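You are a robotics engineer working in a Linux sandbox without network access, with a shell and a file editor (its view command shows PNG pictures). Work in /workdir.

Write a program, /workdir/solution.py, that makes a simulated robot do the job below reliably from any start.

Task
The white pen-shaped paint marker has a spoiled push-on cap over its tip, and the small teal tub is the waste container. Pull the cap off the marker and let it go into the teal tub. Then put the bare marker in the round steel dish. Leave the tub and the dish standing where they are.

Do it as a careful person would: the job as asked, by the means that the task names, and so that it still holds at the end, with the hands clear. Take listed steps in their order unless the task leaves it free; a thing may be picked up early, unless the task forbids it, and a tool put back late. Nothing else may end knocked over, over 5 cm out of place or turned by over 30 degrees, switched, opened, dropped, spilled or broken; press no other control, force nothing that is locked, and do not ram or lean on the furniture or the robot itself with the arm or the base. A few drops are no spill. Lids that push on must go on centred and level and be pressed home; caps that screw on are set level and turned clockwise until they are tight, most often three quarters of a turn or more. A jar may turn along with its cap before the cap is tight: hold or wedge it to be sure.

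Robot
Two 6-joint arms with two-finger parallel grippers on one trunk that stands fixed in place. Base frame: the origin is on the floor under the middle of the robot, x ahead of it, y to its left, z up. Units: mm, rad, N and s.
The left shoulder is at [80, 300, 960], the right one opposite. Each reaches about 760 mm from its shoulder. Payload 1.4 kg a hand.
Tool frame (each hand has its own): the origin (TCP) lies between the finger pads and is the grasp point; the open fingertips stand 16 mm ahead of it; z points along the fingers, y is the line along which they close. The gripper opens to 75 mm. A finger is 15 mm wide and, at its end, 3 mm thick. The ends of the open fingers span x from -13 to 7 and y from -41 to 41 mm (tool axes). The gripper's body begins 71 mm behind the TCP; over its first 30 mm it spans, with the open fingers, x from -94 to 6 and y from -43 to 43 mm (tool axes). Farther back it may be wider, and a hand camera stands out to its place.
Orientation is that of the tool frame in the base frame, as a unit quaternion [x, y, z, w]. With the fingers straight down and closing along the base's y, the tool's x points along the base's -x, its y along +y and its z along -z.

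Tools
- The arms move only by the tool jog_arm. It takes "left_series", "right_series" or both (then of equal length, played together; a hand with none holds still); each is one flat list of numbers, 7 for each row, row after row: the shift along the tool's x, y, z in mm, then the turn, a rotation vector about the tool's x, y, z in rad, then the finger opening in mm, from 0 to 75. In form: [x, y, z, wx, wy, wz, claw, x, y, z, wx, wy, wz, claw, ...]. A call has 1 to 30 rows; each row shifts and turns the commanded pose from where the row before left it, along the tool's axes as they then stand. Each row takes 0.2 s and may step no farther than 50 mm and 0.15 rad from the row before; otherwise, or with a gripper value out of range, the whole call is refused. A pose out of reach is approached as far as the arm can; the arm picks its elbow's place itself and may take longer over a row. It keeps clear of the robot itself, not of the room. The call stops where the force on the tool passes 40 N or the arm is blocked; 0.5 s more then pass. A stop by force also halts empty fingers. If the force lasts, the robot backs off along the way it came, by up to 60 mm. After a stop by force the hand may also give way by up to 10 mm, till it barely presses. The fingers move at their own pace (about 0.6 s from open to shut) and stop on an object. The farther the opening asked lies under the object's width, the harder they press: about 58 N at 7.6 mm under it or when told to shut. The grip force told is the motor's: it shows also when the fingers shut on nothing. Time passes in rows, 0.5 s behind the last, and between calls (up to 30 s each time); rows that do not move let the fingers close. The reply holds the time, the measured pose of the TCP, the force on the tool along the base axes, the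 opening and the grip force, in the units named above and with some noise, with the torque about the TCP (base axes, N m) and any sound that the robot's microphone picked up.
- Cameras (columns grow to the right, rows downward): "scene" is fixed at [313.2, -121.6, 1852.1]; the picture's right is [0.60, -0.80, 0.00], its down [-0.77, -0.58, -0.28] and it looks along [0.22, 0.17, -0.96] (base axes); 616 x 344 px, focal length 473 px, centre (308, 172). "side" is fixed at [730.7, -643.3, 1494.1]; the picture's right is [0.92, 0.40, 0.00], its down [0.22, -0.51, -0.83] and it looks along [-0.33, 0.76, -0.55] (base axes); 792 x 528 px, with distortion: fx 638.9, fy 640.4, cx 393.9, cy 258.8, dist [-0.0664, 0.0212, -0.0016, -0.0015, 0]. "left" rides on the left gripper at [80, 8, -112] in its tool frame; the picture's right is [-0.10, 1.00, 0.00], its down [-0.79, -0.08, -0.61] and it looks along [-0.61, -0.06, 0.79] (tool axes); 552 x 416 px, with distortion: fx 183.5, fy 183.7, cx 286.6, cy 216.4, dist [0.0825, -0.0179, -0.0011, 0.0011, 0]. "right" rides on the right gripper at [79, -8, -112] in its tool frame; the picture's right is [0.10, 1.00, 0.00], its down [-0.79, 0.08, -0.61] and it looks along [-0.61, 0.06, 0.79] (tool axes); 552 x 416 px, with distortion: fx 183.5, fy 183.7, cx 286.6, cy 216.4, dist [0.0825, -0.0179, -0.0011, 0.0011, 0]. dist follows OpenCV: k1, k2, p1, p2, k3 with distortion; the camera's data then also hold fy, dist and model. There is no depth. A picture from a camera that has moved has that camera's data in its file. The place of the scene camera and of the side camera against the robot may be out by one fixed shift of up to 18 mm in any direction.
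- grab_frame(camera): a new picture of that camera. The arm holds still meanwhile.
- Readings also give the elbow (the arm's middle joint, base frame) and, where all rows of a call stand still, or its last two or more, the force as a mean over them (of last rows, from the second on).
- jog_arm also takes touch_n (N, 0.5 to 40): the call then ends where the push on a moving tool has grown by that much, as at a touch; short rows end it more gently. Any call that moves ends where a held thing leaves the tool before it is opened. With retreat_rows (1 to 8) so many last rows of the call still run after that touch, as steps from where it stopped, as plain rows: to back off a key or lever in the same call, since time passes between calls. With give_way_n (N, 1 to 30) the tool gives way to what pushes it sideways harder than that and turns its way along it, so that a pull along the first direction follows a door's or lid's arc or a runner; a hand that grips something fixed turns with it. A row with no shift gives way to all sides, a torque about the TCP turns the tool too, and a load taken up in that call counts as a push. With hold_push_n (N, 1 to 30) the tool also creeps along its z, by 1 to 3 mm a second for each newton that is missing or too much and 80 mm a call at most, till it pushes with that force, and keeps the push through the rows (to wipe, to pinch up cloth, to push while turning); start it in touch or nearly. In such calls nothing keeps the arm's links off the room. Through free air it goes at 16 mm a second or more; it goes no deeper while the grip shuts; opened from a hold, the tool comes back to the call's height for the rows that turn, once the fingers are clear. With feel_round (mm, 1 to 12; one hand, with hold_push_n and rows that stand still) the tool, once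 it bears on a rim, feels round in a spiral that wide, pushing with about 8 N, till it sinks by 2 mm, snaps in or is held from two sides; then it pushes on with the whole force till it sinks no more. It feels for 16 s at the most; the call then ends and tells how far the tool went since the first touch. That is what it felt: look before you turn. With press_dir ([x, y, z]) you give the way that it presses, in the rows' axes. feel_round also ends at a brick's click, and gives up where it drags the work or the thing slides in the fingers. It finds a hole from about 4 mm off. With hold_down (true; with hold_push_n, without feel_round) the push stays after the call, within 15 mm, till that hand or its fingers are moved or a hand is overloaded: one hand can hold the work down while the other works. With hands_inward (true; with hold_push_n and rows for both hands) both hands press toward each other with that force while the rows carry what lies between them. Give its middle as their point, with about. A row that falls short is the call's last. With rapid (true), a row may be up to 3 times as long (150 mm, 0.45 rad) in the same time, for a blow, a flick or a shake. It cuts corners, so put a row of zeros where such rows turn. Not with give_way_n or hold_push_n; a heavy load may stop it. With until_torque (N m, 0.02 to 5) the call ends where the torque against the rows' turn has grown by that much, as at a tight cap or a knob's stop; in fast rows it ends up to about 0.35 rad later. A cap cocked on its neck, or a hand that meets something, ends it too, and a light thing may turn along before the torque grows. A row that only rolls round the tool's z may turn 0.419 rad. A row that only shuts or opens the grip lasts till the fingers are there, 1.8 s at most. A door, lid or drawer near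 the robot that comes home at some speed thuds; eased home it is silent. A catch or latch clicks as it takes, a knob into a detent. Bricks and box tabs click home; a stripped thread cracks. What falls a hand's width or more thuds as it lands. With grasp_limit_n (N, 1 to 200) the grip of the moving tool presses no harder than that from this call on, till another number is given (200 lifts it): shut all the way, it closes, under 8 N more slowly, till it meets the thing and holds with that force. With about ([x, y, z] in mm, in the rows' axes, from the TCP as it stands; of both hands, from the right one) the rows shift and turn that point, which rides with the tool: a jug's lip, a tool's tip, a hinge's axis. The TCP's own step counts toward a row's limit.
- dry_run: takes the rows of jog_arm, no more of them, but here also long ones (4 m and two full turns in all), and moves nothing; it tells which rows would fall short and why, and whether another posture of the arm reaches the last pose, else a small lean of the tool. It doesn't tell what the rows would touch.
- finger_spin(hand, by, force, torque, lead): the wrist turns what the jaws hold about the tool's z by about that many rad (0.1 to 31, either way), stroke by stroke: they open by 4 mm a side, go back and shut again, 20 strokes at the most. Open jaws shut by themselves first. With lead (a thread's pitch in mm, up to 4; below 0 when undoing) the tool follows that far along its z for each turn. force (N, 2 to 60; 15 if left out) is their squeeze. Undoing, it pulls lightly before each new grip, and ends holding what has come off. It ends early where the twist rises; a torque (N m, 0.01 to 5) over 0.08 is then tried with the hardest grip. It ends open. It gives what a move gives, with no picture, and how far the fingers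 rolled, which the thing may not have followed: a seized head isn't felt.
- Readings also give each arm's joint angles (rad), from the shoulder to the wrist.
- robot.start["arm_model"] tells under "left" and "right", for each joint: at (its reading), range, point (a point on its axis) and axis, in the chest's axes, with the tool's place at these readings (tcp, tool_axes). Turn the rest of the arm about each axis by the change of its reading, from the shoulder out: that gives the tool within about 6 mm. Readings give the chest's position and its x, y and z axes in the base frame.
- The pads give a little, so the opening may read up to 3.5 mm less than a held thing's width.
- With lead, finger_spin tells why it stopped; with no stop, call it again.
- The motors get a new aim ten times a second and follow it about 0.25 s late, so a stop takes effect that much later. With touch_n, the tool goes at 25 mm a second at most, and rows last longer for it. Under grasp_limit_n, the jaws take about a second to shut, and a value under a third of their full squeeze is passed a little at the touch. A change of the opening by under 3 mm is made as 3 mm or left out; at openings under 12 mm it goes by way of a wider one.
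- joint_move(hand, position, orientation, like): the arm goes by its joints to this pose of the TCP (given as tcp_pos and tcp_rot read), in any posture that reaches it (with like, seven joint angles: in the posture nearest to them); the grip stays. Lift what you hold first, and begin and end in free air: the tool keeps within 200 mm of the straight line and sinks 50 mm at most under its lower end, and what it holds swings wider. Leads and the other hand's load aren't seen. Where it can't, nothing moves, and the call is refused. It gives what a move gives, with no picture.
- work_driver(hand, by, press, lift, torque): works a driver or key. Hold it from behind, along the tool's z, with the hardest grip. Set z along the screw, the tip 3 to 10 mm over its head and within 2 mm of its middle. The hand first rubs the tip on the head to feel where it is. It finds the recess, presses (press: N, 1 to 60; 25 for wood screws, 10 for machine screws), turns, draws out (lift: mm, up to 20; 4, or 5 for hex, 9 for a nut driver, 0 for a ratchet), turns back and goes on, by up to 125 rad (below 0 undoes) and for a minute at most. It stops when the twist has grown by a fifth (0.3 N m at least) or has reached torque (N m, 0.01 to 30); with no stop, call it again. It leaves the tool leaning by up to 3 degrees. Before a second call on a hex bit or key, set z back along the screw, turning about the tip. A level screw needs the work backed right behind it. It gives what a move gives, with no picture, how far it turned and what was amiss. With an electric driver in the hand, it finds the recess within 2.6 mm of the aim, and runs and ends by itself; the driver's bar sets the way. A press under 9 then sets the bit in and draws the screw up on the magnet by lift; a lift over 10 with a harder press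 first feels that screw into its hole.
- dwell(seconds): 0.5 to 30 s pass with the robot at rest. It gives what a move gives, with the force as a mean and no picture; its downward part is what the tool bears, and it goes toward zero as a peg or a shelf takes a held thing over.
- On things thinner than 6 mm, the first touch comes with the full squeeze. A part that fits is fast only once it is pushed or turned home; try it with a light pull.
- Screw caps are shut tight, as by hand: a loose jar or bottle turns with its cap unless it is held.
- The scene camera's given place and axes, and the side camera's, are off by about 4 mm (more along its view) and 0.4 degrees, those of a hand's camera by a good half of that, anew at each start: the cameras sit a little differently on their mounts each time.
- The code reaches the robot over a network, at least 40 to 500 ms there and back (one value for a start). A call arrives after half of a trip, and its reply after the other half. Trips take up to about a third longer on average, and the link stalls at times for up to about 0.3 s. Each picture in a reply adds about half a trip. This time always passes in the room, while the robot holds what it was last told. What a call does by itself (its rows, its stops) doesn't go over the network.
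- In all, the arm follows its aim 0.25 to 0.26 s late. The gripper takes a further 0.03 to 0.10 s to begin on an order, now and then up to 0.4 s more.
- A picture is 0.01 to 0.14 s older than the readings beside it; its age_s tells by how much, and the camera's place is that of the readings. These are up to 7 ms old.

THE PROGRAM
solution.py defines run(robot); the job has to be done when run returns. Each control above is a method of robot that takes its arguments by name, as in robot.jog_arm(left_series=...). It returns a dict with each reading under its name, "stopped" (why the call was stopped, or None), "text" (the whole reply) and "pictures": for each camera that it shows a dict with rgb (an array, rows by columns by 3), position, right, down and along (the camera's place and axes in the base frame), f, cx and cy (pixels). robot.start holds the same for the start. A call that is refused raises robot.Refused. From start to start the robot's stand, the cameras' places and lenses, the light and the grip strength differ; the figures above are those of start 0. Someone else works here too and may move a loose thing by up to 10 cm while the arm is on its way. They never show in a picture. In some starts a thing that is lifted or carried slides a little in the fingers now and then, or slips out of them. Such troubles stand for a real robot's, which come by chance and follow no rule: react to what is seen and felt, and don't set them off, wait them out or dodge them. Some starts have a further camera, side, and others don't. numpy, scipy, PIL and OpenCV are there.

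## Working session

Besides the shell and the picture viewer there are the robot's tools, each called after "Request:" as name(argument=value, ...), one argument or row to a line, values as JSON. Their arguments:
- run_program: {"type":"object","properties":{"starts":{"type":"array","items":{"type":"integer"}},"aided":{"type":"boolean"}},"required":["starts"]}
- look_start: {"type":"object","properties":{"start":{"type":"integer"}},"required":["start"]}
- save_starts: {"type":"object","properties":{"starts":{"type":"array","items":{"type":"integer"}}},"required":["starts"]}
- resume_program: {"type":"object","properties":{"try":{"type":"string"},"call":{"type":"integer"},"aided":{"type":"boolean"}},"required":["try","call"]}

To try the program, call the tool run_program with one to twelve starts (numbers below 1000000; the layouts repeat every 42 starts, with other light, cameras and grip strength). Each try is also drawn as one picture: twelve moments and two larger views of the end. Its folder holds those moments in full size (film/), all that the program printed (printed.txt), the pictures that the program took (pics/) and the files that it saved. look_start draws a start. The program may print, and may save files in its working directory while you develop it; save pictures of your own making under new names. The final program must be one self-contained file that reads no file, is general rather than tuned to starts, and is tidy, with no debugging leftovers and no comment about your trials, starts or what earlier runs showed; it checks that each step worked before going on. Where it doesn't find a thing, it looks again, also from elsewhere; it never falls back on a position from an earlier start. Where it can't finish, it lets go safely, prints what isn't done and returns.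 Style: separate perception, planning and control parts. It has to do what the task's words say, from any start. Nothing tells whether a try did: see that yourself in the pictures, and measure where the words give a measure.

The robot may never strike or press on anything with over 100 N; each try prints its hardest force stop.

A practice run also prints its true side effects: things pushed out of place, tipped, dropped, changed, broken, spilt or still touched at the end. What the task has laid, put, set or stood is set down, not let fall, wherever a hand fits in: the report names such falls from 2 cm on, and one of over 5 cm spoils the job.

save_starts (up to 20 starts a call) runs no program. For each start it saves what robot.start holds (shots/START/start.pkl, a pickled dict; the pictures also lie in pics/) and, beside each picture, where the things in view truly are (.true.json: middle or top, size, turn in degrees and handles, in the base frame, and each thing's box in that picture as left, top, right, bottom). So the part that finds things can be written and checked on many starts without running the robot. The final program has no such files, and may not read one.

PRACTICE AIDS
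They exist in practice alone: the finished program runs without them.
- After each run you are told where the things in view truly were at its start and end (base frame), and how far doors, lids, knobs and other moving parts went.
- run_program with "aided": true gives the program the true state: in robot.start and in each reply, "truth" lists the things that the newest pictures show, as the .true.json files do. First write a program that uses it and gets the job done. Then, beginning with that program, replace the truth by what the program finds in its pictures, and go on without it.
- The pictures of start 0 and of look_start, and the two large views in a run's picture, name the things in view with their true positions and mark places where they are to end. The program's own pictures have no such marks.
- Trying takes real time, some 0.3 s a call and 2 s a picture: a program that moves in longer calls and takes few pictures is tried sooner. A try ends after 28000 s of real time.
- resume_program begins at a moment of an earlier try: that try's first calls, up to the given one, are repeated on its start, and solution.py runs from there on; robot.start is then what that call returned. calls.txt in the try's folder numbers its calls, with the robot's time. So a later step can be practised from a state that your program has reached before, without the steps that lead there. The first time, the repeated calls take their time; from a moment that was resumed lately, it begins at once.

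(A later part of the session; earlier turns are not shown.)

```bash
cd /workdir && cat src/d_plan.py
```

```text
# ======================================================================================
# Planning
# ======================================================================================

UNFIT = 100.0       # the cost of a pose that is out of reach or too near to something
OPEN, EASED = 44.0, 30.0    # finger openings for taking a thing and for letting it go


def nearest_gap(first, second):
    """The least distance between two sets of spheres."""
    a, b = first[..., :3].astype(np.float32), second[..., :3].astype(np.float32)
    squares = np.sum(a * a, -1)[..., :, None] + np.sum(b * b, -1)[..., None, :] - 2 * a @ np.swapaxes(b, -1, -2)
    return np.min(np.sqrt(np.abs(squares)) - first[..., :, None, 3] - second[..., None, :, 3], (-1, -2))


def carried(frames, spheres):
    centres = carry(frames, spheres[:, :3])
    return np.concatenate([centres, np.broadcast_to(spheres[:, 3:], centres.shape[:-1] + (1,))], -1)


@dataclass
class Room:
    """What an arm has to keep clear of."""
    top: float
    back: float             # beyond this x stands clutter that is not measured
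    vessels: list
    others: np.ndarray      # spheres: the other arm and its load

    def over_top(self, spheres):
        return np.min(spheres[..., 2] - spheres[..., 3], -1) - self.top

    def off_things(self, spheres):
        gaps = [self.back - spheres[..., 0]]
        for vessel in self.vessels:
            along, off = vessel.cylindrical(spheres[..., :3])
            (low, inner), (high, outer) = vessel.shape.profile[-2:]
            wall = np.array([high - low, outer - inner])
            place = np.stack([along - low, off - inner], -1)
            gaps.append(norm(place - np.minimum(place @ wall / (wall @ wall), 1)[..., None] * wall, axis=-1))
        return np.min(np.min(gaps, 0) - spheres[..., 3], -1)

    def clearance(self, spheres):
        return np.min([self.over_top(spheres), self.off_things(spheres), nearest_gap(spheres, self.others)], 0)


def crowding(clearance, least, wanted):
    return 6 * np.maximum(1 - clearance / wanted, 0) ** 2 + UNFIT * (clearance < least)


def reach(arm, goals):
    """Postures for the goals, and a cost for missing them or coming near to the joints' ends."""
    angles, miss = arm.tool.posture_for(goals, arm.chain.ready)
    slack = np.minimum(angles - arm.chain.limits[:, 0], arm.chain.limits[:, 1] - angles)
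    return angles, 40 * np.sum(np.maximum(0.3 - slack, 0) ** 2, -1) + miss + UNFIT * (miss > 1)


def grip_poses(frames, along, roll, lean, flip, point):
    """Tool poses that close across the z axis of `frames`, with the tool's `point` on it at `along`.

    The hand comes from the frames' x, rolled about the axis; `lean` turns the fingers toward the
    axis' far end; the camera is on the side of its near end unless `flip` is positive.
    """
    upright = np.array([[0, 0, -1], [0, -1, 0], [-1, 0, 0]], float)
    rotation = about(UP, roll) @ upright @ about(Y, -lean) @ about(UP, np.pi * (flip > 0))
    return frames @ pose(rotation, np.outer(along, UP)) @ pose(position=-point)


def held_frame(thing):
    """A held thing's frame in the tool's axes, with x toward the bulk of the hand."""
    body = thing.body(thing.parent)
    across = np.cross(body.axis, Y)
    return body.frame(across * np.sign(across @ [-0.5, 0, -1]))


def lying_frames(points, yaw, pitch, roll):
    """Frames whose z points along `yaw` and `pitch`; x points up, rolled about z."""
    return pose(about(UP, yaw) @ about(Y, np.pi / 2 - pitch) @ about(UP, roll + np.pi), points)


class Plan:
    """A family of tool poses that serve one step, and the cheapest among them.

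    The choice is kept as numbers relative to the things, so the pose follows what is seen later.
    """
    way_in = (0.5, 0.7)     # the hand comes from behind its fingers and from above, in these shares

    def __init__(self, arm, room, bounds):
        self.arm, self.room = arm, room
        low, high = np.array(bounds, float).T
        random = np.random.default_rng(0)
        choices = random.uniform(low, high, (250 * len(low), len(low)))
        for scatter in 0.15 * 0.62 ** np.arange(6):
            costs = self.costs(*choices.T)
            best = choices[np.argsort(costs)[:25]]
            children = np.repeat(best, 16, 0) + scatter * (high - low) * random.standard_normal((400, len(low)))
            choices = np.vstack([best, np.clip(children, low, high)])
        self.choice, self.cost = best[0], costs.min()

    @property
    def possible(self):
        return self.cost < UNFIT

    def backed(self, poses, distance):
        return shifted(poses, distance * (self.way_in[1] * UP - self.way_in[0] * poses[..., :3, 2]))

    def pose(self, distance=0.0):
        """The chosen pose, or the one so far before it on the way in."""
        return self.backed(self.poses(*self.choice[:, None])[0], distance)

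    def poses(self, *choice):
        raise NotImplementedError

    def costs(self, *choice):
        raise NotImplementedError


class Pick(Plan):
    """Takes a pen part off the bench, between the places `stretch` along it and best at `balance`."""

    def __init__(self, arm, room, thing, stretch, balance):
        self.thing, self.balance = thing, balance
        super().__init__(arm, room, [stretch, (-40 * DEG, 40 * DEG), (-55 * DEG, 55 * DEG), (-1, 1)])

    def poses(self, along, roll, lean, flip):
        return grip_poses(self.thing.body().frame(), along, roll, lean, flip, PAD)

    def costs(self, along, roll, lean, flip):
        poses = self.poses(along, roll, lean, flip)
        angles, cost = reach(self.arm, poses)
        spheres = self.arm.spheres(angles, OPEN)
        cost += reach(self.arm, self.backed(poses, 50))[1] / 2
        cost += crowding(self.room.over_top(spheres[:, FINGER_SPHERES:]), 5, 25)
        cost += crowding(self.room.off_things(spheres), 3, 25) + crowding(nearest_gap(spheres, self.room.others), 15, 40)
        return cost + np.abs(along - self.balance) / 12 + np.abs(roll) / (4 * DEG) + np.abs(np.abs(lean) - 44 * DEG) / (12 * DEG)


class Meet(Plan):
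    """Holds a pen part out so that `arm` can take it at `along`, and both hands can then draw apart."""
    way_in = (1.0, 0.0)
    POINT = np.array([-3.0, 0.0, 0.0])

    def __init__(self, arm, room, holder, thing, along):
        self.holder, self.thing, self.along = holder, thing, along
        self.outward = np.sign(along - thing.body(holder.tool).cylindrical(PAD)[0])
        across = self.outward * np.sign(arm.chain.points[0, 1]) * np.pi / 2
        leans = np.sort(-self.outward * np.array([10, 50]) * DEG)
        super().__init__(arm, room, [(room.back - 300, room.back - 140), (-200, 200), (room.top + 80, room.top + 220),
                                     (across - 1, across + 1), (-0.8, 0.8), (-1.9, 1.9), (-1.6, 1.6), leans, (-1, 1)])

    def frames(self, x, y, z, yaw, pitch, roll):
        return lying_frames(np.column_stack([x, y, z]), yaw, pitch, roll) @ pose(position=-self.along * UP)

    def holder_pose(self):
        return self.frames(*self.choice[:6, None])[0] @ inv(held_frame(self.thing))

    def poses(self, *choice, frames=None):
        frames = self.holder.pose() @ held_frame(self.thing) if frames is None else frames
        return grip_poses(frames, np.full(len(choice[0]), self.along), *choice[6:], self.POINT)

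    def costs(self, *choice):
        frames = self.frames(*choice[:6])
        giving, taking = frames @ inv(held_frame(self.thing)), self.poses(*choice, frames=frames)
        apart = 45 * self.outward * frames[:, :3, 2]
        cost, hands = 0.0, []
        for arm, poses, way, opening in ((self.holder, giving, -1, 17), (self.arm, taking, 1, OPEN)):
            for goal in (shifted(poses, way * apart), poses):
                angles, strain = reach(arm, goal)
                spheres = arm.spheres(angles, opening)
                cost += strain + 2 * np.maximum(arm.chain.limits[2, 0] + 0.9 - angles[:, 2], 0) ** 2
                cost += crowding(np.minimum(self.room.over_top(spheres), self.room.off_things(spheres)), 15, 45)
            hands.append(spheres)
        pen = carried(giving, self.thing.body(self.holder.tool).spheres())
        cost += crowding(np.minimum(self.room.over_top(pen), self.room.off_things(pen)), 25, 60)
        cost += crowding(nearest_gap(hands[0], hands[1][:, FINGER_SPHERES:]), 10, 40)
        cost += crowding(nearest_gap(hands[0], hands[1][:, :FINGER_SPHERES]), 3, 15)
        cost += crowding(nearest_gap(pen, hands[1][:, FINGER_SPHERES:]), 8, 20)
        sight = unit(pen[:, len(pen[0]) // 2, :3] - (self.backed(taking, 40) @ self.arm.camera.place)[:, :3, 3])
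        cost += 6 * np.sum(sight * frames[:, :3, 2], 1) ** 2 + 4 * (1 + sight[:, 2])
        middle = pen[..., :3].mean(1)
        for vessel in self.room.vessels:
            cost += np.clip(vessel.shape.radius + 40 - vessel.cylindrical(middle)[1], 0, 60) / 20
        cost += norm(middle - self.thing.body().middle, axis=1) / 90
        return cost + (middle[:, 2] - self.room.top) / 30 + ((self.room.back - 190 - middle[:, 0]) / 40) ** 2


class Drop(Plan):
    """Holds the cap low over the middle of the tub, with the fingers so that it falls clear of them."""
    way_in = (0.5, 0.8)

    def __init__(self, arm, room, tub, cap_in_hand):
        self.tub, self.cap_in_hand = tub, cap_in_hand
        toward = tub.body().origin - arm.chain.points[0]
        toward = np.arctan2(toward[1], toward[0])
        super().__init__(arm, room, [(-22, 22), (-22, 22), (40, 160), (toward - 0.9, toward + 0.9), (0, 95 * DEG), (-2, 2)])

    def poses(self, x, y, z, yaw, tilt, roll):
        rotation = about(UP, yaw) @ about(Y, np.pi - tilt) @ about(UP, roll)
        return pose(rotation, self.tub.body().origin + np.column_stack([x, y, z]) - rotation @ self.cap_in_hand().middle)

    def costs(self, x, y, z, *turns):
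        poses = self.poses(x, y, z, *turns)
        angles, cost = reach(self.arm, poses)
        spheres = np.concatenate([self.arm.spheres(angles, OPEN), carried(poses, self.cap_in_hand().spheres())], 1)
        slant = np.abs(poses[:, 2, 1])
        cost += crowding(self.room.clearance(spheres), 10, 30) + 8 * slant ** 2 + UNFIT * (slant > 0.8)
        return cost + z / 15 + np.hypot(x, y) ** 2 / 100 + UNFIT * (np.hypot(x, y) > 22)


class Lay(Plan):
    """Brings the marker down to the dish's floor, as low as the opened fingers allow."""
    way_in = (0.25, 1.0)

    def __init__(self, arm, room, dish, thing):
        self.dish, self.thing = dish, thing
        super().__init__(arm, room, [(-np.pi, np.pi), (-0.9, 0.9), (-1.0, 1.0), (-8, 8), (-15, 15)])

    def poses(self, yaw, pitch, roll, ahead, aside):
        floor = self.dish.body().at(DISH.floor_height)
        places = floor + ahead[:, None] * heading(yaw) + aside[:, None] * heading(yaw + np.pi / 2)
        poses = lying_frames(places, yaw, pitch, roll) @ pose(position=-UP * BARE.length / 2) @ inv(held_frame(self.thing))
        low = carried(poses, np.vstack([hand_spheres(EASED)[:FINGER_SPHERES], self.thing.body(self.arm.tool).spheres()]))
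        return shifted(poses, np.outer(floor[2] - np.min(low[..., 2] - low[..., 3], 1), UP))

    def falls(self, poses):
        middle = carry(poses, self.thing.body(self.arm.tool).middle)
        return middle[..., 2] - self.dish.body().at(DISH.floor_height + BARE.radius)[2]

    def costs(self, yaw, pitch, roll, ahead, aside):
        poses = self.poses(yaw, pitch, roll, ahead, aside)
        angles, cost = reach(self.arm, poses)
        spheres = self.arm.spheres(angles, EASED)
        cost += reach(self.arm, self.backed(poses, 40))[1] / 2
        cost += crowding(self.room.over_top(spheres[:, FINGER_SPHERES:]), 6, 25)
        cost += crowding(self.room.off_things(spheres), 5, 25) + crowding(nearest_gap(spheres, self.room.others), 15, 40)
        falls = self.falls(poses)
        return cost + falls / 3 + UNFIT * (falls > 35) + (ahead / 5) ** 2 + (aside / 10) ** 2


class Wait(Plan):
    """Keeps a held thing low over the bench, out on the arm's own side."""

    def __init__(self, arm, room, thing, place):
        self.thing, self.place = thing, place
        super().__init__(arm, room, [(-60, 60), (-60, 60), (0, 120), (-0.8, 0.8), (0, 80 * DEG), (-0.8, 0.8)])

    def poses(self, x, y, z, yaw, tilt, roll):
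        rotation = about(UP, yaw) @ about(Y, np.pi - tilt) @ about(UP, roll)
        return pose(rotation, self.place + np.column_stack([x, y, z]) - rotation @ self.thing.body(self.arm.tool).middle)

    def costs(self, x, y, z, yaw, tilt, roll):
        poses = self.poses(x, y, z, yaw, tilt, roll)
        angles, cost = reach(self.arm, poses)
        spheres = np.concatenate([self.arm.spheres(angles, 17), carried(poses, self.thing.body(self.arm.tool).spheres())], 1)
        return cost + crowding(self.room.clearance(spheres), 30, 60) + (np.hypot(x, y) + z) / 30 + yaw ** 2 + roll ** 2


def park_pose(arm):
    """Raised in front of the shoulder, short of the bench and out of the fixed cameras' way."""
    return pose(about(Y, np.pi - 30 * DEG), arm.chain.points[0] * [1, 1.05, 0] + [320, 0, BENCH_Z + 160])


def route(arm, room, goal, load):
    """Postures that lead to the goal clear of everything, by way of raised ones if need be; else None."""
    start, end = arm.tool.angles, arm.tool.posture_for(goal, arm.chain.ready)[0]

    def clearances(angles):
        spheres = arm.spheres(angles, max(arm.width, arm.opening))
        return room.clearance(np.concatenate([spheres, carried(arm.tool.pose(angles), load)], 1))

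    def raised(angles, height):
        frame = arm.tool.pose(angles)
        inward = unit((arm.chain.points[0] - frame[:3, 3]) * [1, 1, 0])
        return arm.tool.posture_for(shifted(frame, height * (UP + 0.5 * inward)), angles)[0]

    wanted = min(35.0, clearances(np.array([start, end])).min() - 3)
    ways = [[end]] + [[raised(start, first), raised(end, last), end]
                      for first, last in ((50, 0), (0, 50), (50, 50), (110, 50), (50, 110), (110, 110), (180, 180))]
    scores = [min(wanted, clearances(np.vstack([np.linspace(a, b, 15) for a, b in zip([start] + way, way)])).min())
              for way in ways]
    return ways[int(np.argmax(scores))] if max(scores) >= min(wanted, 5) else None
```

```bash
cd /workdir && cat src/e_move.py src/f_job.py
```

```text
# ======================================================================================
# Control
# ======================================================================================

class Setback(Exception):
    """A step did not go as planned."""


def reading_of(reply, side):
    return pose(Rotation.from_quat(reply[side + "_tcp_rot"]).as_matrix(), reply[side + "_tcp_pos"])


class Arm:
    def __init__(self, robot, side, belief):
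        self.robot, self.side = robot, side
        self.chain = Chain(robot.start, side)
        self.tool = ToolFrame(belief, self.chain)
        mount = inv(reading_of(robot.start, side)) @ given_pose(robot.start["pictures"][side])
        self.camera = Frame(belief, self.tool, mount, doubts(1.5, 0.2))
        self.read(robot.start)
        self.aim, self.opening = self.tool.angles, 75.0

    def read(self, reply):
        self.tool.read(reading_of(reply, self.side))
        self.width = reply[self.side + "_gripper_width"]

    def pose(self):
        return self.tool.pose()

    def spheres(self, angles=None, opening=None):
        angles = self.tool.angles if angles is None else angles
        return arm_spheres(self.chain, angles + self.tool.offsets, self.width if opening is None else opening)

    def rows_for(self, aims):
        poses = self.chain.forward(np.vstack([self.aim, aims]))[0]
        steps = inv(poses[:-1]) @ poses[1:]
        return np.column_stack([gap(np.eye(4), steps), np.full(len(aims), self.opening)])

    def line_to(self, goal, count):
        """Aims that carry the tool straight to the goal, if it trails them as it does now."""
        start = self.pose()
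        poses = stepped(start, np.outer(np.arange(1, count + 1) / count, gap(start, goal)))
        postures = self.tool.posture_for(poses, margin=0.0)[0] + self.aim - self.tool.angles
        return np.clip(postures, *self.chain.limits.T)


class Rig:
    """Both arms; every reply keeps the readings of both up to date."""

    def __init__(self, robot, belief):
        self.robot = robot
        self.arms = {side: Arm(robot, side, belief) for side in SIDES}
        self.fixed = {name: Frame(belief, None, given_pose(picture), doubts(10, 0.4))
                      for name, picture in robot.start["pictures"].items() if name not in SIDES}
        self.popped = False

    def view(self, camera, picture=None):
        picture = picture or self.robot.grab_frame(camera=camera)["pictures"][camera]
        arm = self.arms.get(camera)
        if arm:
            arm.tool.read(given_pose(picture) @ inv(arm.camera.place))
        blockers = np.vstack([each.spheres() for each in self.arms.values()])
        return View(picture, arm.camera if arm else self.fixed[camera], blockers)

    def jog(self, aims):
        """Sends the arms through their lists of aims (joint angles), one row each."""
        for first in range(0, len(next(iter(aims.values()))), 30):
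            part = {arm: postures[first:first + 30] for arm, postures in aims.items()}
            reply = self.robot.jog_arm(**{arm.side + "_series": arm.rows_for(postures).ravel().tolist()
                                          for arm, postures in part.items()})
            for arm in self.arms.values():
                arm.read(reply)
            fell_short = reply["stopped"] or "out of reach" in reply["text"]
            for arm, postures in part.items():
                arm.aim = arm.tool.angles if fell_short else postures[-1]
            self.popped |= "pop" in reply["text"]
            if reply["stopped"]:
                raise Setback(f"a move was stopped: {reply['stopped']}")

    def swing(self, arm, postures, pace=30.0):
        """Moves joint by joint through the postures, at up to `pace` mm a row."""
        aims = []
        for start, end in zip([arm.aim] + postures, postures):
            poses = arm.chain.forward(np.linspace(start, end, 21))[0]
            steps = norm(gap(poses[:-1], poses[1:]).reshape(-1, 2, 3), axis=2) / [pace, 0.11]
            aims.append(np.linspace(start, end, int(20 * steps.max()) + 2)[1:])
        self.jog({arm: np.vstack(aims)})

    def slide(self, arm, goal, pace=10.0):
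        step = gap(arm.pose(), goal)
        self.jog({arm: arm.line_to(goal, int(max(norm(step[:3]) / pace, norm(step[3:]) / 0.08)) + 1)})

    def settle(self, arm, goal, within=2.0, tries=4):
        """Slides to the goal and makes up for the arm's lag; tells how many mm it is left off."""
        for _ in range(tries):
            self.slide(arm, goal)
            miss = norm(gap(arm.pose(), goal)[:3])
            if miss < within:
                break
        return miss

    def grip(self, arm, opening):
        arm.opening = opening
        self.jog({arm: arm.aim[None]})


# ======================================================================================
# The job
# ======================================================================================

class Job:
    def __init__(self, robot):
        self.world = World()
        self.rig = Rig(robot, self.world.belief)
        self.arms = list(self.rig.arms.values())
        self.start_pictures = robot.start["pictures"]
        self.back = WORK_AREA[0][1]
        self.cap_in_tub = self.marker_in_dish = False

    # ---- what is where

    def holder(self, thing):
        return next((arm for arm in self.arms if thing.parent is arm.tool), None)

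    def load(self, arm):
        return next((thing for thing in self.world.loose if thing.parent is arm.tool), None)

    def other(self, arm):
        return self.arms[arm is self.arms[0]]

    def load_spheres(self, arm):
        return self.load(arm).body(arm.tool).spheres() if self.load(arm) else np.zeros((0, 4))

    def room(self, arm):
        other = self.other(arm)
        others = np.vstack([other.spheres(), carried(other.pose(), self.load_spheres(other))])
        return Room(self.world.top, self.back, [vessel.body() for vessel in self.world.vessels], others)

    def look(self, camera, *needed):
        self.view = self.rig.view(camera)
        seen = self.world.observe(self.view, close=camera in SIDES)
        for thing in needed:
            if thing not in seen:
                raise Setback(f"the {camera} camera does not show the {thing.shape.name} where it should be")
        return seen

    def check_grip(self, arm, thing):
        if not 11 < arm.width < 22:
            raise Setback(f"the {arm.side} hand does not hold the {thing.shape.name}")

    # ---- moving

    def travel(self, arm, goal):
        postures = route(arm, self.room(arm), goal, self.load_spheres(arm))
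        if postures is None:
            raise Setback(f"the {arm.side} arm has no free way")
        self.rig.swing(arm, postures)
        if self.load(arm):
            self.check_grip(arm, self.load(arm))

    def stand_by(self, arm):
        """Takes an arm out of the way: an empty hand is parked, a thing is kept low over the bench."""
        thing = self.load(arm)
        if thing:
            side = np.sign(arm.chain.points[0, 1])
            outer = max(side * vessel.body().origin[1] + vessel.shape.radius for vessel in self.world.vessels)
            plan = Wait(arm, self.room(arm), thing, np.array([self.back - 150, side * (outer + 170), self.world.top + 50]))
        self.travel(arm, plan.pose() if thing and plan.possible else park_pose(arm))

    def close_in(self, plan, distances, *needed):
        """Goes in by stages; at each, a picture corrects where the hand and its target are."""
        for distance in distances:
            self.rig.settle(plan.arm, plan.pose(distance), within=2 + distance / 15)
            before = plan.pose()
            self.look(plan.arm.side, *needed)
            if norm(gap(before, plan.pose())[:3]) > 12 + distance / 4:
                raise Setback("the target has moved")

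    # ---- the steps

    def begin(self):
        for camera in self.rig.fixed:
            self.world.observe(self.rig.view(camera, self.start_pictures[camera]), close=False)
        for arm in self.arms:
            arm.opening = OPEN
            self.rig.swing(arm, [arm.tool.posture_for(park_pose(arm))[0]])
        for camera in SIDES:
            self.look(camera)
        things = self.world.vessels + self.world.loose
        self.back = max(thing.body().middle[0] for thing in things) + 140

    def plan_pick(self, thing):
        stretches = {CAPPED: [((22, 58), 52), ((96, 110), 96)], BARE: [((22, 70), 46)], CAP: [((10, 24), 17)]}[thing.shape]
        plans = [Pick(arm, self.room(arm), thing, *stretch) for arm in self.arms if not self.load(arm) for stretch in stretches]
        plan = min(plans, key=lambda each: each.cost + 3 * (each.balance > SEAM))
        if not plan.possible:
            raise Setback(f"no hand can take the {thing.shape.name} where it lies")
        return plan

    def pick(self, thing):
        plan = self.plan_pick(thing)
        arm = plan.arm
        self.travel(arm, plan.pose(130))
        before = thing.body()
        self.look("scene")
        self.look(arm.side, thing)
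        self.world.tell_ends(self.view, thing)
        if norm(thing.body().origin - before.origin) > 15:
            return
        self.close_in(plan, (50, 14), thing)
        self.rig.settle(arm, plan.pose(), within=3, tries=2)
        self.rig.slide(arm, shifted(plan.pose(), -8 * UP))
        self.rig.grip(arm, 0)
        self.check_grip(arm, thing)
        self.world.attach(thing, arm.tool, thing.body())
        self.rig.slide(arm, plan.backed(arm.pose(), 75))
        self.check_grip(arm, thing)
        self.look(arm.side, thing)

    def take(self, thing, along):
        """The free hand grips the thing that the other one holds."""
        holder = self.holder(thing)
        taker = self.other(holder)
        plan = Meet(taker, self.room(taker), holder, thing, along)
        if not plan.possible:
            raise Setback("the hands can't meet")
        self.travel(holder, plan.holder_pose())
        self.look(holder.side)
        self.travel(taker, plan.pose(120))
        self.look(taker.side, thing)
        self.close_in(plan, (45, 15), thing)
        self.rig.settle(taker, plan.pose())
        self.rig.grip(taker, 0)
        self.check_grip(taker, thing)
        return holder, taker

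    def uncap(self):
        marker, cap = self.world.marker, self.world.cap
        on_barrel = marker.body(marker.parent).cylindrical(PAD)[0] < SEAM
        hands = self.take(marker, 104 if on_barrel else 46)
        barrel_hand, cap_hand = hands if on_barrel else hands[::-1]
        whole = marker.body()
        before = inv(barrel_hand.pose()) @ whole.frame(), inv(cap_hand.pose()) @ whole.frame()
        for _ in range(14):
            self.rig.jog({arm: arm.line_to(shifted(arm.pose(), way * 8 * whole.axis), 2)
                          for arm, way in ((barrel_hand, -1), (cap_hand, 1))})
            self.check_grip(barrel_hand, marker)
            self.check_grip(cap_hand, cap)
            barrel, top = (arm.pose() @ frame for arm, frame in zip((barrel_hand, cap_hand), before))
            if gap(barrel, top)[:3] @ whole.axis > 50:
                break
        else:
            raise Setback("the cap does not come off")
        self.world.attach(marker, barrel_hand.tool, Body(BARE, barrel[:3, 3], barrel[:3, 2]))
        self.world.attach(cap, cap_hand.tool, Body(CAP, carry(top, SEAM * UP), top[:3, 2]))
        self.world.loose.append(cap)
        self.look(hands[1].side)

    def bin_cap(self):
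        tub, cap = self.world.tub, self.world.cap
        arm = self.holder(cap)
        self.stand_by(self.other(arm))
        self.look("scene")
        plan = Drop(arm, self.room(arm), tub, lambda: cap.body(arm.tool))
        if not plan.possible:
            raise Setback("the tub is out of reach")
        self.travel(arm, plan.pose(70))
        self.look(arm.side, tub)
        self.close_in(plan, (25,), tub)
        self.rig.settle(arm, plan.pose(), within=4)
        self.check_grip(arm, cap)
        self.rig.grip(arm, OPEN)
        self.world.loose.remove(cap)
        self.rig.slide(arm, plan.backed(arm.pose(), 70), pace=15)
        self.stand_by(arm)
        self.cap_in_tub = True

    def lay_marker(self):
        dish, marker = self.world.dish, self.world.marker
        arm = self.holder(marker)
        self.look("scene")
        self.look(arm.side)
        plan = Lay(arm, self.room(arm), dish, marker)
        if not plan.possible:
            raise Setback("the dish is out of reach")
        self.travel(arm, plan.pose(90))
        self.look(arm.side, dish)
        self.close_in(plan, (40, 12), dish)
        self.rig.settle(arm, plan.pose(1), within=2.5, tries=3)
        self.check_grip(arm, marker)
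        self.rig.grip(arm, EASED)
        self.world.loose.remove(marker)
        self.rig.slide(arm, plan.backed(arm.pose(), 70))
        self.look(arm.side)
        self.stand_by(arm)
        for camera in [*self.rig.fixed, *SIDES]:
            self.look(camera)
        self.marker_in_dish = True

    def step(self):
        marker, cap = self.world.marker, self.world.cap
        if marker.shape is CAPPED:
            return self.uncap() if self.holder(marker) else self.pick(marker)
        if not self.cap_in_tub:
            return self.bin_cap() if self.holder(cap) else self.pick(cap)
        return self.lay_marker() if self.holder(marker) else self.pick(marker)

    def do(self):
        self.begin()
        for _ in range(8):
            if self.marker_in_dish:
                return print("Done: the cap is in the tub and the marker in the dish.")
            try:
                self.step()
            except Setback as reason:
                print("Setback:", reason)
                for camera in [*self.rig.fixed, *SIDES]:
                    self.rig.view(camera)
                return


def run(robot):
    Job(robot).do()
```

```bash
cd /workdir && for f in logger replay over pics calls plans lib; do echo "### $f"; cat dev/$f.py; done; ls runs | tail -20
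```

```text
### logger


class _Logged:
    def __init__(self, robot):
        self._r = robot; self.start = robot.start; self.Refused = robot.Refused
        self.log = [('start', {}, self._slim(robot.start))]; self.T = {}; self.note(robot.start); self.t = 0
    def note(self, r):
        for t in r.get('truth', []):
            n = t['name']
            if n in ('paint marker', 'marker cap', 'teal wash tub', 'steel parts dish', 'red screwdriver'):
                if n in self.T and n[0] in 'tsr' and np.abs(np.subtract(t['centre'], self.T[n])).max() > 1.5: print('  MOVED', n, self.T[n], t['centre'])
                self.T[n] = t['centre']
    def _slim(self, r):
        r = dict(r)
        if 'pictures' in r:
            r['pictures'] = {c: dict(p) for c, p in r['pictures'].items()}
        return r
    def __getattr__(self, name):
        f = getattr(self._r, name)
        def call(**k):
            r = f(**k); self.log.append((name, k, self._slim(r))); self.note(r); self.t = r.get('t', self.t)
            if name != 'grab_frame':
                x = [l for l in r['text'].splitlines() if not l.startswith(('t:', 'left_', 'right_', 'chest', 'left joints', 'right joints'))]
                if x: print('  TEXT', len(self.log) - 1, x)
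            return r
        return call

_run = run
def run(robot):
    import pickle, contextlib, io, time
    np.set_printoptions(precision=0, suppress=True, linewidth=200)
    out = io.StringIO(); G = globals(); line = []
    with contextlib.redirect_stdout(out): L = _Logged(robot)
    def wrap(owner, name, after=None, before=None):
        f = owner[name] if isinstance(owner, dict) else getattr(owner, name)
        def g(*a, **k):
            if before: before(*a, **k)
            r = f(*a, **k)
            if after: after(r, *a, **k)
            return r
        owner.__setitem__(name, g) if isinstance(owner, dict) else setattr(owner, name, g)
    short = {'teal tub': 'tub', 'steel dish': 'dish', 'capped marker': 'mk', 'bare marker': 'bare', 'cap': 'cap'}
    wrap(G, 'adopt_best', lambda m, v, t, gs, least=0: line.append('%s%s %.2f/%.1f/%.0f%s' % (short[t.shape.name], '*' * (len(gs) > 1), m.support, m.visible, m.surprise, '' if m.kept else '!')))
    wrap(Rig, 'view', before=lambda s, c, p=None: G.__setitem__('_cam', c))
    def seen(r, w, v, close):
        s = ''
        for t, n, at in ((w.marker, 'paint marker', 55), (w.cap, 'marker cap', 20.5)):
            if t in w.loose and t.parent:
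                b = t.body(); s += ' %s' % b.at(at)
                if n in L.T: s += 'e%s' % (b.at(at) - L.T[n])
                if isinstance(t.parent, ToolFrame):
                    h = t.body(t.parent); s += 'h%.0f@%.0f' % (np.degrees(np.arctan2(h.axis[2], -h.axis[0])), h.cylindrical(PAD)[0])
        print(' %d %s: %s%s' % (len(L.log) - 1, G['_cam'][:2], ', '.join(line), s)); line.clear()
    wrap(World, 'observe', seen)
    wrap(Plan, '__init__', lambda r, p, *a: p.possible and print('PLAN', type(p).__name__, p.arm.side, '%.1f' % p.cost, ' '.join('%.2f' % x if abs(x) < 4 else '%.0f' % x for x in p.choice)))
    for n in ('pick', 'uncap', 'bin_cap', 'lay_marker'):
        wrap(Job, n, before=lambda *a, n=n, **k: print('STEP', n, 'call', len(L.log) - 1, 't', L.t))
    wrap(Rig, 'grip', lambda r, rig, arm, w: print('  grip', arm.side, w, arm.width, arm.pose()[:3, 3]))
    try:
        with contextlib.redirect_stdout(out):
            _run(L)
    finally:
        for _, _, r in L.log:
            for p in r.get('pictures', {}).values():
                if 'rgb' in p: p['png'] = cv2.imencode('.png', p.pop('rgb'))[1].tobytes()
        pickle.dump(L.log, open('log.pkl', 'wb'))
        open('out.txt', 'w').write(out.getvalue())
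        print(' | '.join(l[:110] for l in out.getvalue().splitlines() if l.startswith(('Setback', 'Done', 'Not', '  MOVED'))))
### replay
"""Replays a logged run through the current src (as long as the calls are of the same kind)."""
import os; os.environ['OMP_NUM_THREADS']=os.environ['OPENBLAS_NUM_THREADS']='1'
exec(open('dev/lib.py').read())
class End(BaseException): pass
class Fake:
    class Refused(Exception): pass
    def __init__(s,run,upto=10**9):
        s.log=pickle.load(open(run+'/log.pkl','rb')); s.i=0; s.upto=upto
        for _,_,r in s.log:
            for p in r.get('pictures',{}).values(): p['rgb']=cv2.imdecode(np.frombuffer(p['png'],np.uint8),1)
        s.start=s.log[0][2]
    def __getattr__(s,name):
        def call(**k):
            s.i+=1
            if s.i>=min(len(s.log),s.upto+1) or s.log[s.i][0]!=name: raise End(s.i,name)
            return s.log[s.i][2]
        return call
def job_at(run,upto):
    job=Job(Fake(run,upto))
    try: job.do()
    except End as e: print('ended',e)
    return job
### over
exec(open('dev/replay.py').read())
# usage: over.py cols scale run:call,call ...
ims=[];lab=[]
for spec in sys.argv[3:]:
    run,calls=spec.split(':'); calls=[int(c) for c in calls.split(',')]; job=Job(Fake('runs/'+run,max(calls))); f=World.observe
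    def obs(w,v,*a,**k):
        r=f(w,v,*a,**k); i=job.rig.robot.i
        if i in calls:
            p=next(iter(job.rig.robot.log[i][2]['pictures'].values())); v.camera=v.frame.pose()
            ims.append(draw(v,p['rgb'],[t.body() for t in w.vessels+w.loose if t.parent],2,gamma=0.8)); lab.append(f'{run} {i}')
        return r
    World.observe=obs
    try: job.do()
    except End: pass
    World.observe=f
mont(ims,'dev/m1.png',int(sys.argv[1]),float(sys.argv[2]),lab)
### pics
import sys; sys.path.insert(0,'dev')
from data import load; from mont import mont
run,cols,scale=sys.argv[1],int(sys.argv[2]),float(sys.argv[3]); want=[int(a) for a in sys.argv[4:]]
L=[e for e in load(run) if e['i'] in want]
mont([e['pic']['rgb'][...,::-1].copy() for e in L],'dev/m1.png',cols,scale,[f"{e['i']} {e['cam']}" for e in L])
### calls
import pickle,sys,numpy as np
np.set_printoptions(precision=2,suppress=True,linewidth=200)
log=pickle.load(open(sys.argv[1]+'/log.pkl','rb'))
for i in range(int(sys.argv[2]),min(len(log),int(sys.argv[3])+1)):
    n,k,r=log[i]
    if n=='jog_arm':
        for s in ('left','right'):
            if s+'_series' in k:
                a=np.reshape(k[s+'_series'],(-1,7)); print(i,r['t'],s[0],len(a),a[:,:6].sum(0),a[-1,6],'->',r[s+'_tcp_pos'],r[s+'_ft_force'],r[s+'_gripper_width'],np.array(r[s+'_joint angles'])[[0,1,3,4,5,6]])
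### plans
exec(open('dev/replay.py').read())
np.set_printoptions(precision=2)
class R0: pass
def setup(s,move={}):
    st,T=shot(s); r=R0(); r.start=st; job=Job(r); w=job.world; B=truths(T)
    for n in B:
        b=B[n].moved(move.get(n,np.eye(4))); getattr(w,n).put(Guess(w.bench,b,doubts(1,0),b.middle))
    job.back=B['marker'].middle[0]+140
    for a in job.arms: goto(a,park_pose(a))
    return job,w,B
def goto(a,g): a.tool.angles=a.tool.posture_for(g,a.chain.ready)[0]; a.width=a.opening=20
def show(p,t): print('  ',type(p).__name__,p.arm.side,'%.1f'%p.cost,p.choice,'q',p.arm.tool.posture_for(p.pose(),p.arm.chain.ready)[0] if not isinstance(p,Meet) else '','%.1fs'%(time.time()-t)); return p
if __name__=='__main__':
  done=set()
  for s in range(20):
    job,w,B=setup(s); key=tuple(B['marker'].middle.round(-1))
    if key in done: continue
    done.add(key); L,R=job.arms; print(s,key)
    t=time.time(); p=show(Pick(R,job.room(R),w.marker,(22,58),52),t); goto(R,p.pose()); w.attach(w.marker,R.tool,w.marker.body())
    t=time.time(); p=show(Meet(L,job.room(L),R,w.marker,104),t); goto(R,p.holder_pose()); goto(L,p.pose()); print('      qR',R.tool.angles,'qL',L.tool.angles)
    b=w.marker.body(); w.attach(w.marker,R.tool,Body(BARE,b.origin,b.axis)); w.attach(w.cap,L.tool,Body(CAP,b.at(SEAM),b.axis)); w.loose.append(w.cap)
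    t=time.time(); p=show(Wait(R,job.room(R),w.marker,np.array([job.back-150,B['tub'].origin[1]-220,950])),t); goto(R,p.pose())
    t=time.time(); p=show(Drop(L,job.room(L),w.tub,lambda:w.cap.body(L.tool)),t); goto(L,park_pose(L))
    t=time.time(); p=show(Lay(R,job.room(R),w.dish,w.marker),t); print('      fall',p.falls(p.pose()))
### lib
import sys,glob,time; sys.path.insert(0,'dev')
exec(''.join(open(f).read() for f in sorted(glob.glob('src/*.py'))))
from data import load,shot; from mont import mont
import pickle
np.set_printoptions(precision=1,suppress=True,linewidth=200)
def truths(T):
    B={}
    if 'teal wash tub' in T: B['tub']=resting(TUB,T['teal wash tub']['centre'])
    if 'steel parts dish' in T: B['dish']=resting(DISH,T['steel parts dish']['centre'])
    if 'paint marker' in T and 'marker cap' in T:
        m=np.array(T['paint marker']['centre']); d=np.array(T['marker cap']['centre'])-m
        if abs(np.linalg.norm(d)-52)<3:
            a=unit(d)
            if abs(m[2]-909)<1.1: a=heading(np.radians(T['paint marker']['yaw']+90)); m[2]=908.7
            B['marker']=Body(CAPPED,m-55*a,a)
    return B
def draw(view,rgb,bodies,z=2,col=(0,0,255),im=None,gamma=1):
    if im is None:
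        im=cv2.resize(np.ascontiguousarray((255*(rgb[...,::-1]/255)**gamma).astype(np.uint8)),None,fx=z,fy=z,interpolation=cv2.INTER_CUBIC)
        m=cv2.resize(view.depth,None,fx=z,fy=z,interpolation=0)<5e3; im[m]=im[m]*0.9+np.array([0,15,0])
    for b in bodies:
        P,N,r=outline(b,view.eye,max(b.shape.radius/10,2))
        for (u,v),k in zip((view.project(P)+0.5)*z-0.5,r): cv2.circle(im,(int(round(u)),int(round(v))),1,(0,255,255) if k else col,-1)
    return im
def crop(im,view,p,z,w,h):
    u,v=np.clip(view.project(p)*z,0,[im.shape[1],im.shape[0]]).astype(int); im2=cv2.copyMakeBorder(im,h,h,w,w,0); return im2[v+h//2:v+h//2+h,u+w//2:u+w//2+w]
def reading(st,s): return pose(Rotation.from_quat(st[s+'_tcp_rot']).as_matrix(),st[s+'_tcp_pos'])
008_start21
008_start23
008_start25
008_start28
008_start31
008_start34
008_start37
008_start40
008_start55
009_start16
010_start0
010_start16
011_start16
012_start16
013_start12
013_start14
013_start25
013_start3
013_start31
013_start37
```

```bash
cd /workdir && ls runs/013_start14 runs/013_start14/* | head -40; for s in 14 25 31; do echo "=== $s"; cat runs/013_start$s/out.txt | cut -c1-170; done
```

```text
runs/013_start14/calls.txt
runs/013_start14/film.png
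runs/013_start14/log.pkl
runs/013_start14/out.txt
runs/013_start14/printed.txt
runs/013_start14/solution.py

runs/013_start14:
calls.txt
film
film.png
log.pkl
out.txt
pics
printed.txt
solution.py

runs/013_start14/film:
00_0s.png
01_16s.png
02_16s.png
03_28s.png
04_44s.png
05_49s.png
06_58s.png
07_64s.png
08_79s.png
09_86s.png
10_92s.png
11_96s.png

runs/013_start14/pics:
000_left.json
000_left.png
000_right.json
000_right.png
000_scene.json
000_scene.png
000_side.json
000_side.png
=== 14
 0 sc: tub* 1.00/1.0/1, dish* 0.90/1.0/1, mk* 0.98/1.0/1 [ 668. -202.  913.]e[3. 1. 4.]
 0 si: tub 0.95/1.0/0, dish 0.87/1.0/1, mk 0.94/1.0/1 [ 666. -201.  914.]e[1. 2. 5.]
 3 le: tub 0.83/1.0/1, dish 0.88/1.0/3, mk 0.57/0.6/0 [ 662. -205.  911.]e[-3. -2.  2.]
 4 ri: tub 1.00/0.8/1, dish 0.72/1.0/1, mk 0.73/0.2/1! [ 664. -206.  909.]e[-1. -3.  0.]
STEP pick call 4 t 5.2
PLAN Pick right 1.2 52 0.01 0.77 -0.95
PLAN Pick right 3.6 96 0.12 0.80 -0.97
 6 sc: tub 1.00/1.0/0, dish 0.92/1.0/1, mk 0.91/0.7/0 [ 664. -206.  909.]e[-1. -3.  0.]
 7 ri: tub 0.99/1.0/1, dish 0.76/0.4/1, mk 0.97/1.0/2 [ 665. -206.  910.]e[-0. -3.  1.]
 10 ri: mk* 0.97/1.0/1, tub 1.00/1.0/1, dish 0.81/0.2/0!, mk 0.99/1.0/2 [ 665. -206.  911.]e[-0. -3.  2.]
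 12 ri: tub 0.99/0.8/1, dish 0.89/0.2/0!, mk 1.00/1.0/8 [ 665. -205.  911.]e[ 0. -2.  2.]
  grip right 0 16.2 [ 659. -206.  916.]
 17 ri: tub 1.00/1.0/1, dish 0.77/0.3/0!, mk 0.89/0.7/1 [ 636. -209.  960.]e[-2. -3.  2.]h45@57
STEP uncap call 17 t 28.0
PLAN Meet left 8.9 571 -100 1004 1.48 0.19 -0.24 -0.58 -0.69 -0.94
 19 ri: tub 1.00/1.0/3, dish 0.35/1.0/1!, dish* 0.46/0.6/4!, mk 0.95/0.7/0 [ 570. -154. 1001.]e[-0. -6.  2.]h45@59
 21 le: tub 0.91/1.0/4, dish 0.92/0.4/1, mk 0.88/0.7/5 [ 570. -148. 1000.]e[-0. -0.  2.]h43@56
 23 le: tub 0.89/0.8/1, dish 0.91/0.1/1!, mk 0.96/0.7/1 [ 569. -148.  999.]e[-1.  0.  2.]h44@56
 25 le: tub 0.81/0.7/0, dish 0.47/0.0/0!, mk 0.95/0.6/1 [ 569. -148.  999.]e[-1. -0.  2.]h44@56
  grip left 0 17.4 [ 573. -102. 1009.]
  TEXT 30 ['heard: pop']
 32 le: tub 0.89/0.8/4, dish 0.59/0.1/0!, bare 0.86/0.6/3, cap 0.91/0.5/1 [ 566. -174.  990.]e[-1.  0.  3.]h44@54 [ 579.  -73. 1001.]e[ 2. -0. -1.]h-40@11
STEP bin_cap call 32 t 52.0
PLAN Wait right 0.6 -0.29 0.07 13 -0.03 0.82 0.10
 34 sc: tub 1.00/1.0/0, dish 0.98/0.6/1 [ 660. -317.  968.]e[ 1. -6.  4.]h44@54 [ 578.  -74. 1001.]e[ 1. -2. -1.]h-40@11
PLAN Drop left 7.5 -3.04 1.18 108 -0.40 1.32 -0.11
 36 le: tub 1.00/0.5/1, dish 0.00/0.0/0!, bare 0.78/0.7/3!, bare* 0.79/0.8/2, cap 0.16/0.6/4!, cap* 0.60/1.0/2 [ 662. -316.  966.]e[ 3. -3.  2.]h45@52 [ 633.  -80. 1066.]
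 38 le: tub 1.00/0.6/2, dish 0.00/0.0/0!, bare 0.79/0.6/2!, bare* 0.80/0.6/2, cap 0.68/1.0/0!, cap* 0.68/1.0/0 [ 661. -315.  965.]e[ 2. -2.  1.]h45@53 [ 656.  -96. 1031.]
  TEXT 40 ['heard: thud']
  grip left 44.0 44.4 [ 669. -101. 1020.]
STEP lay_marker call 42 t 79.4
 43 sc: tub 1.00/1.0/1, dish 0.91/1.0/1 [ 661. -315.  965.]e[ 2. -2.  2.]h45@53
 44 ri: tub 1.00/0.5/2, dish 0.00/0.0/0!, bare 0.97/0.7/5 [ 657. -312.  965.]e[-2.  1.  2.]h45@57
PLAN Lay right 1.9 0.34 0.08 0.18 0.61 2.05
 46 ri: tub 0.99/1.0/2, dish 0.96/1.0/1, bare 0.95/0.7/1 [ 569.   35. 1049.]e[-4. -1.  2.]h45@58
 48 ri: tub 0.98/0.6/0, dish 0.63/1.0/2, bare 0.77/0.7/0!, bare* 0.90/1.0/13 [600.  60. 953.]e[ -5.   2. -17.]h65@53
 51 ri: tub 1.00/0.6/1, dish 0.16/1.0/1!, dish 0.18/1.0/1!, bare 0.00/0.0/0!, bare* 0.80/0.2/9! [605.  60. 938.]e[  0.   4. -16.]h65@53
Setback: the right camera does not show the steel dish where it should be
=== 25
 0 sc: tub* 0.90/1.0/0, dish 0.88/1.0/1, mk* 0.86/1.0/0 [ 714. -195.  910.]e[-1.  8.  1.]
 0 si: tub 1.00/1.0/0, dish 0.95/1.0/0, mk 0.94/1.0/1 [ 718. -200.  912.]e[3. 3. 3.]
 3 le: tub 0.85/1.0/1, dish 0.87/1.0/1, mk 0.56/0.7/1 [ 716. -203.  909.]e[1. 0. 0.]
 4 ri: tub 0.97/0.7/0, dish 0.63/1.0/1, mk 0.00/0.0/0! [ 715. -205.  908.]e[ 0. -2. -1.]
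STEP pick call 4 t 5.4
PLAN Pick right 2.0 32 0.00 0.77 -0.35
 6 sc: tub 0.92/1.0/0, dish 0.87/1.0/1, mk 0.81/0.5/0 [ 715. -204.  908.]e[ 0. -1. -1.]
 7 ri: tub 0.96/0.6/1, dish 0.58/0.6/0, mk 1.00/1.0/1 [ 715. -205.  908.]e[ 0. -2. -1.]
 12 ri: mk* 1.00/1.0/1, tub 1.00/1.0/2, dish 0.82/0.3/1!, mk 1.00/1.0/6 [ 713. -204.  909.]e[-2. -1.  0.]
 15 ri: tub 0.94/0.8/7, dish 1.00/0.3/1, mk 1.00/1.0/19 [ 713. -204.  909.]e[-2. -1.  0.]
  grip right 0 16.2 [ 687. -203.  916.]
 20 ri: tub 1.00/1.0/0, dish 0.88/0.3/1, mk 0.86/0.7/3 [ 684. -207.  958.]e[-5.  1.  2.]h45@36
STEP uncap call 20 t 32.2
PLAN Meet left 9.1 632 -125 993 1.68 0.16 -0.91 -0.09 -0.56 -0.27
 22 ri: tub 0.99/1.0/1, dish 0.23/0.9/1!, dish 0.35/0.7/0!, mk 0.86/0.7/1 [ 635. -178.  985.]e[-1. -2.  0.]h45@37
 24 le: tub 0.94/1.0/3, dish 0.97/0.5/1, mk 0.75/0.8/7!, mk* 0.75/0.8/3 [ 636. -177.  988.]e[-0. -1.  3.]h44@34
 27 le: tub 0.94/0.8/4, dish 0.82/0.2/0!, mk 0.88/0.8/2 [ 638. -178.  987.]e[ 2. -3.  2.]h42@34
 29 le: tub 0.89/0.8/0, dish 0.36/0.1/0!, mk 0.91/0.7/1 [ 638. -179.  987.]e[ 2. -4.  2.]h43@35
  grip left 0 17.2 [ 631. -134.  996.]
  TEXT 33 ['heard: pop']
 36 le: tub 0.92/0.8/1, dish 0.65/0.1/0!, bare 0.90/0.6/2, cap 0.92/0.5/1 [ 641. -205.  981.]e[ 0. -3.  2.]h44@32 [632. -95. 979.]e[ 3. -3.  0.]h-31@10
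STEP bin_cap call 36 t 61.8
PLAN Wait right 0.6 0.04 -0.02 13 0.05 0.82 -0.05
 38 sc: tub 0.95/0.9/0, dish 0.89/0.8/1 [ 716. -324.  965.]e[ 1. -3.  4.]h44@32 [632. -94. 979.]e[ 3. -3.  0.]h-31@10
PLAN Drop left 12.7 -11 5 150 -0.48 1.66 -0.08
 40 le: tub 0.00/0.0/0!, dish 0.00/0.0/0!, bare 0.00/0.2/0!, bare* 0.67/0.5/7, cap 0.15/0.5/1!, cap* 0.48/0.8/1! [ 727. -319.  970.]e[12.  2.  9.]h40@21 [ 677.  -88. 1090
Setback: the left camera does not show the teal tub where it should be
=== 31
 0 sc: tub* 1.00/1.0/1, dish 0.96/1.0/1, mk* 0.99/1.0/0 [ 659. -199.  914.]e[-6.  4.  5.]
 0 si: tub 1.00/1.0/1, dish 0.87/1.0/1, mk 0.91/0.5/1 [ 663. -200.  913.]e[-2.  3.  4.]
 3 le: tub 0.83/1.0/0, dish 0.88/1.0/3, mk 0.78/0.6/1 [ 660. -204.  908.]e[-5. -1. -1.]
 4 ri: tub 0.98/0.8/1, dish 0.62/1.0/2, mk 0.53/0.1/0! [ 660. -204.  906.]e[-5. -1. -3.]
STEP pick call 4 t 5.2
PLAN Pick right 1.1 52 0.01 0.76 -0.49
PLAN Pick right 3.0 96 0.09 0.78 -0.97
 6 sc: tub 1.00/1.0/1, dish 0.97/1.0/1, mk 0.88/0.8/0 [ 660. -204.  906.]e[-5. -1. -3.]
 7 ri: tub 1.00/1.0/0, dish 0.78/0.4/0, mk 0.96/1.0/2 [ 657. -204.  906.]e[-8. -1. -3.]
 9 ri: mk* 0.96/1.0/1, tub 1.00/1.0/3, dish 0.62/0.2/1!, mk 0.99/1.0/3 [ 655. -204.  909.]e[-10.  -1.   0.]
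 12 ri: tub 0.99/0.8/3, dish 1.00/0.2/0!, mk 1.00/1.0/8 [ 655. -203.  910.]e[-10.  -0.   1.]
  grip right 0 16.3 [ 648. -205.  915.]
 18 ri: tub 1.00/1.0/1, dish 0.90/0.3/1!, mk 1.00/0.7/1 [ 627. -208.  958.]e[-12.  -0.   2.]h44@55
STEP uncap call 18 t 27.2
PLAN Meet left 8.9 580 -119 1024 1.64 0.19 -0.91 -0.14 -0.73 -0.91
 20 ri: tub 1.00/1.0/0, dish 0.42/1.0/1!, dish 0.28/1.0/2!, mk 0.83/0.7/1 [ 587. -169. 1020.]e[-9. -3.  1.]h44@56
 22 le: tub 0.82/0.9/2, dish 0.79/0.3/0, mk 0.85/0.6/7 [ 587. -165. 1018.]e[-9.  1. -1.]h44@52
 24 le: tub 0.76/0.8/0, dish 0.81/0.2/0!, mk 0.86/0.7/1 [ 588. -165. 1018.]e[-8.  1. -0.]h43@53
 26 le: tub 0.69/0.8/0, dish 0.96/0.2/0!, mk 0.85/0.7/1 [ 588. -164. 1017.]e[-8.  2. -1.]h43@53
  grip left 0 16.9 [ 584. -119. 1028.]
  TEXT 35 ['heard: pop']
 36 le: tub 0.82/1.0/0, dish 0.87/0.4/1, bare 0.90/0.5/1, cap 0.82/0.7/2 [ 584. -216. 1004.]e[-9.  2. -1.]h41@52 [ 581.  -63. 1028.]e[-5. -0. -2.]h-43@10
STEP bin_cap call 36 t 53.8
PLAN Wait right 0.5 -0.79 0.77 9 -0.03 0.72 -0.07
 38 sc: tub 1.00/1.0/0, dish 0.97/0.7/1 [ 657. -320.  964.]e[-9.  1. -2.]h41@52 [ 580.  -64. 1027.]e[-6. -0. -3.]h-43@10
PLAN Drop left 7.5 -5 -0.56 104 -0.39 1.31 -0.11
 40 le: tub 1.00/0.5/1, dish 0.00/0.0/0!, bare 0.86/0.8/2, cap 0.33/0.5/2!, cap* 0.69/0.8/8 [ 658. -320.  966.]e[-8.  1. -0.]h43@51 [ 617.  -80. 1063.]e[-14.   3. -10.]h-
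 45 le: tub 1.00/0.6/10, dish 0.00/0.0/0!, bare 0.76/0.7/2!, bare* 0.80/0.7/1, cap 0.63/0.8/4!, cap* 0.71/0.7/1 [ 660. -319.  967.]e[-6.  1.  1.]h43@49 [ 645.  -99. 1031.
  grip left 44.0 43.9 [ 664. -103.  990.]
STEP lay_marker call 52 t 85.1
 53 sc: tub 1.00/1.0/1, dish 0.96/1.0/1 [ 660. -318.  967.]e[-6.  2.  1.]h43@49
 54 ri: tub 1.00/0.5/1, dish 0.00/0.0/0!, bare 0.95/0.7/5 [ 659. -319.  967.]e[-7.  1.  1.]h44@53
PLAN Lay right 1.4 0.56 0.08 -0.02 -0.31 -1.07
 56 ri: tub 1.00/0.8/7, dish 0.93/1.0/9, bare 0.94/0.8/2 [ 559.   28. 1034.]e[-9.  4.  4.]h44@54
 59 ri: tub 1.00/0.4/2, dish 0.65/1.0/7, bare 0.90/0.8/1 [602.  58. 983.]e[-9.  1.  4.]h45@54
 63 ri: tub 1.00/0.5/1, dish 0.34/0.9/3!, dish* 0.39/0.6/2!, bare 0.78/0.6/1!, bare* 0.83/0.7/5 [593.  57. 951.]e[-19.  -3.  10.]h51@64
Setback: the right camera does not show the steel dish where it should be
```

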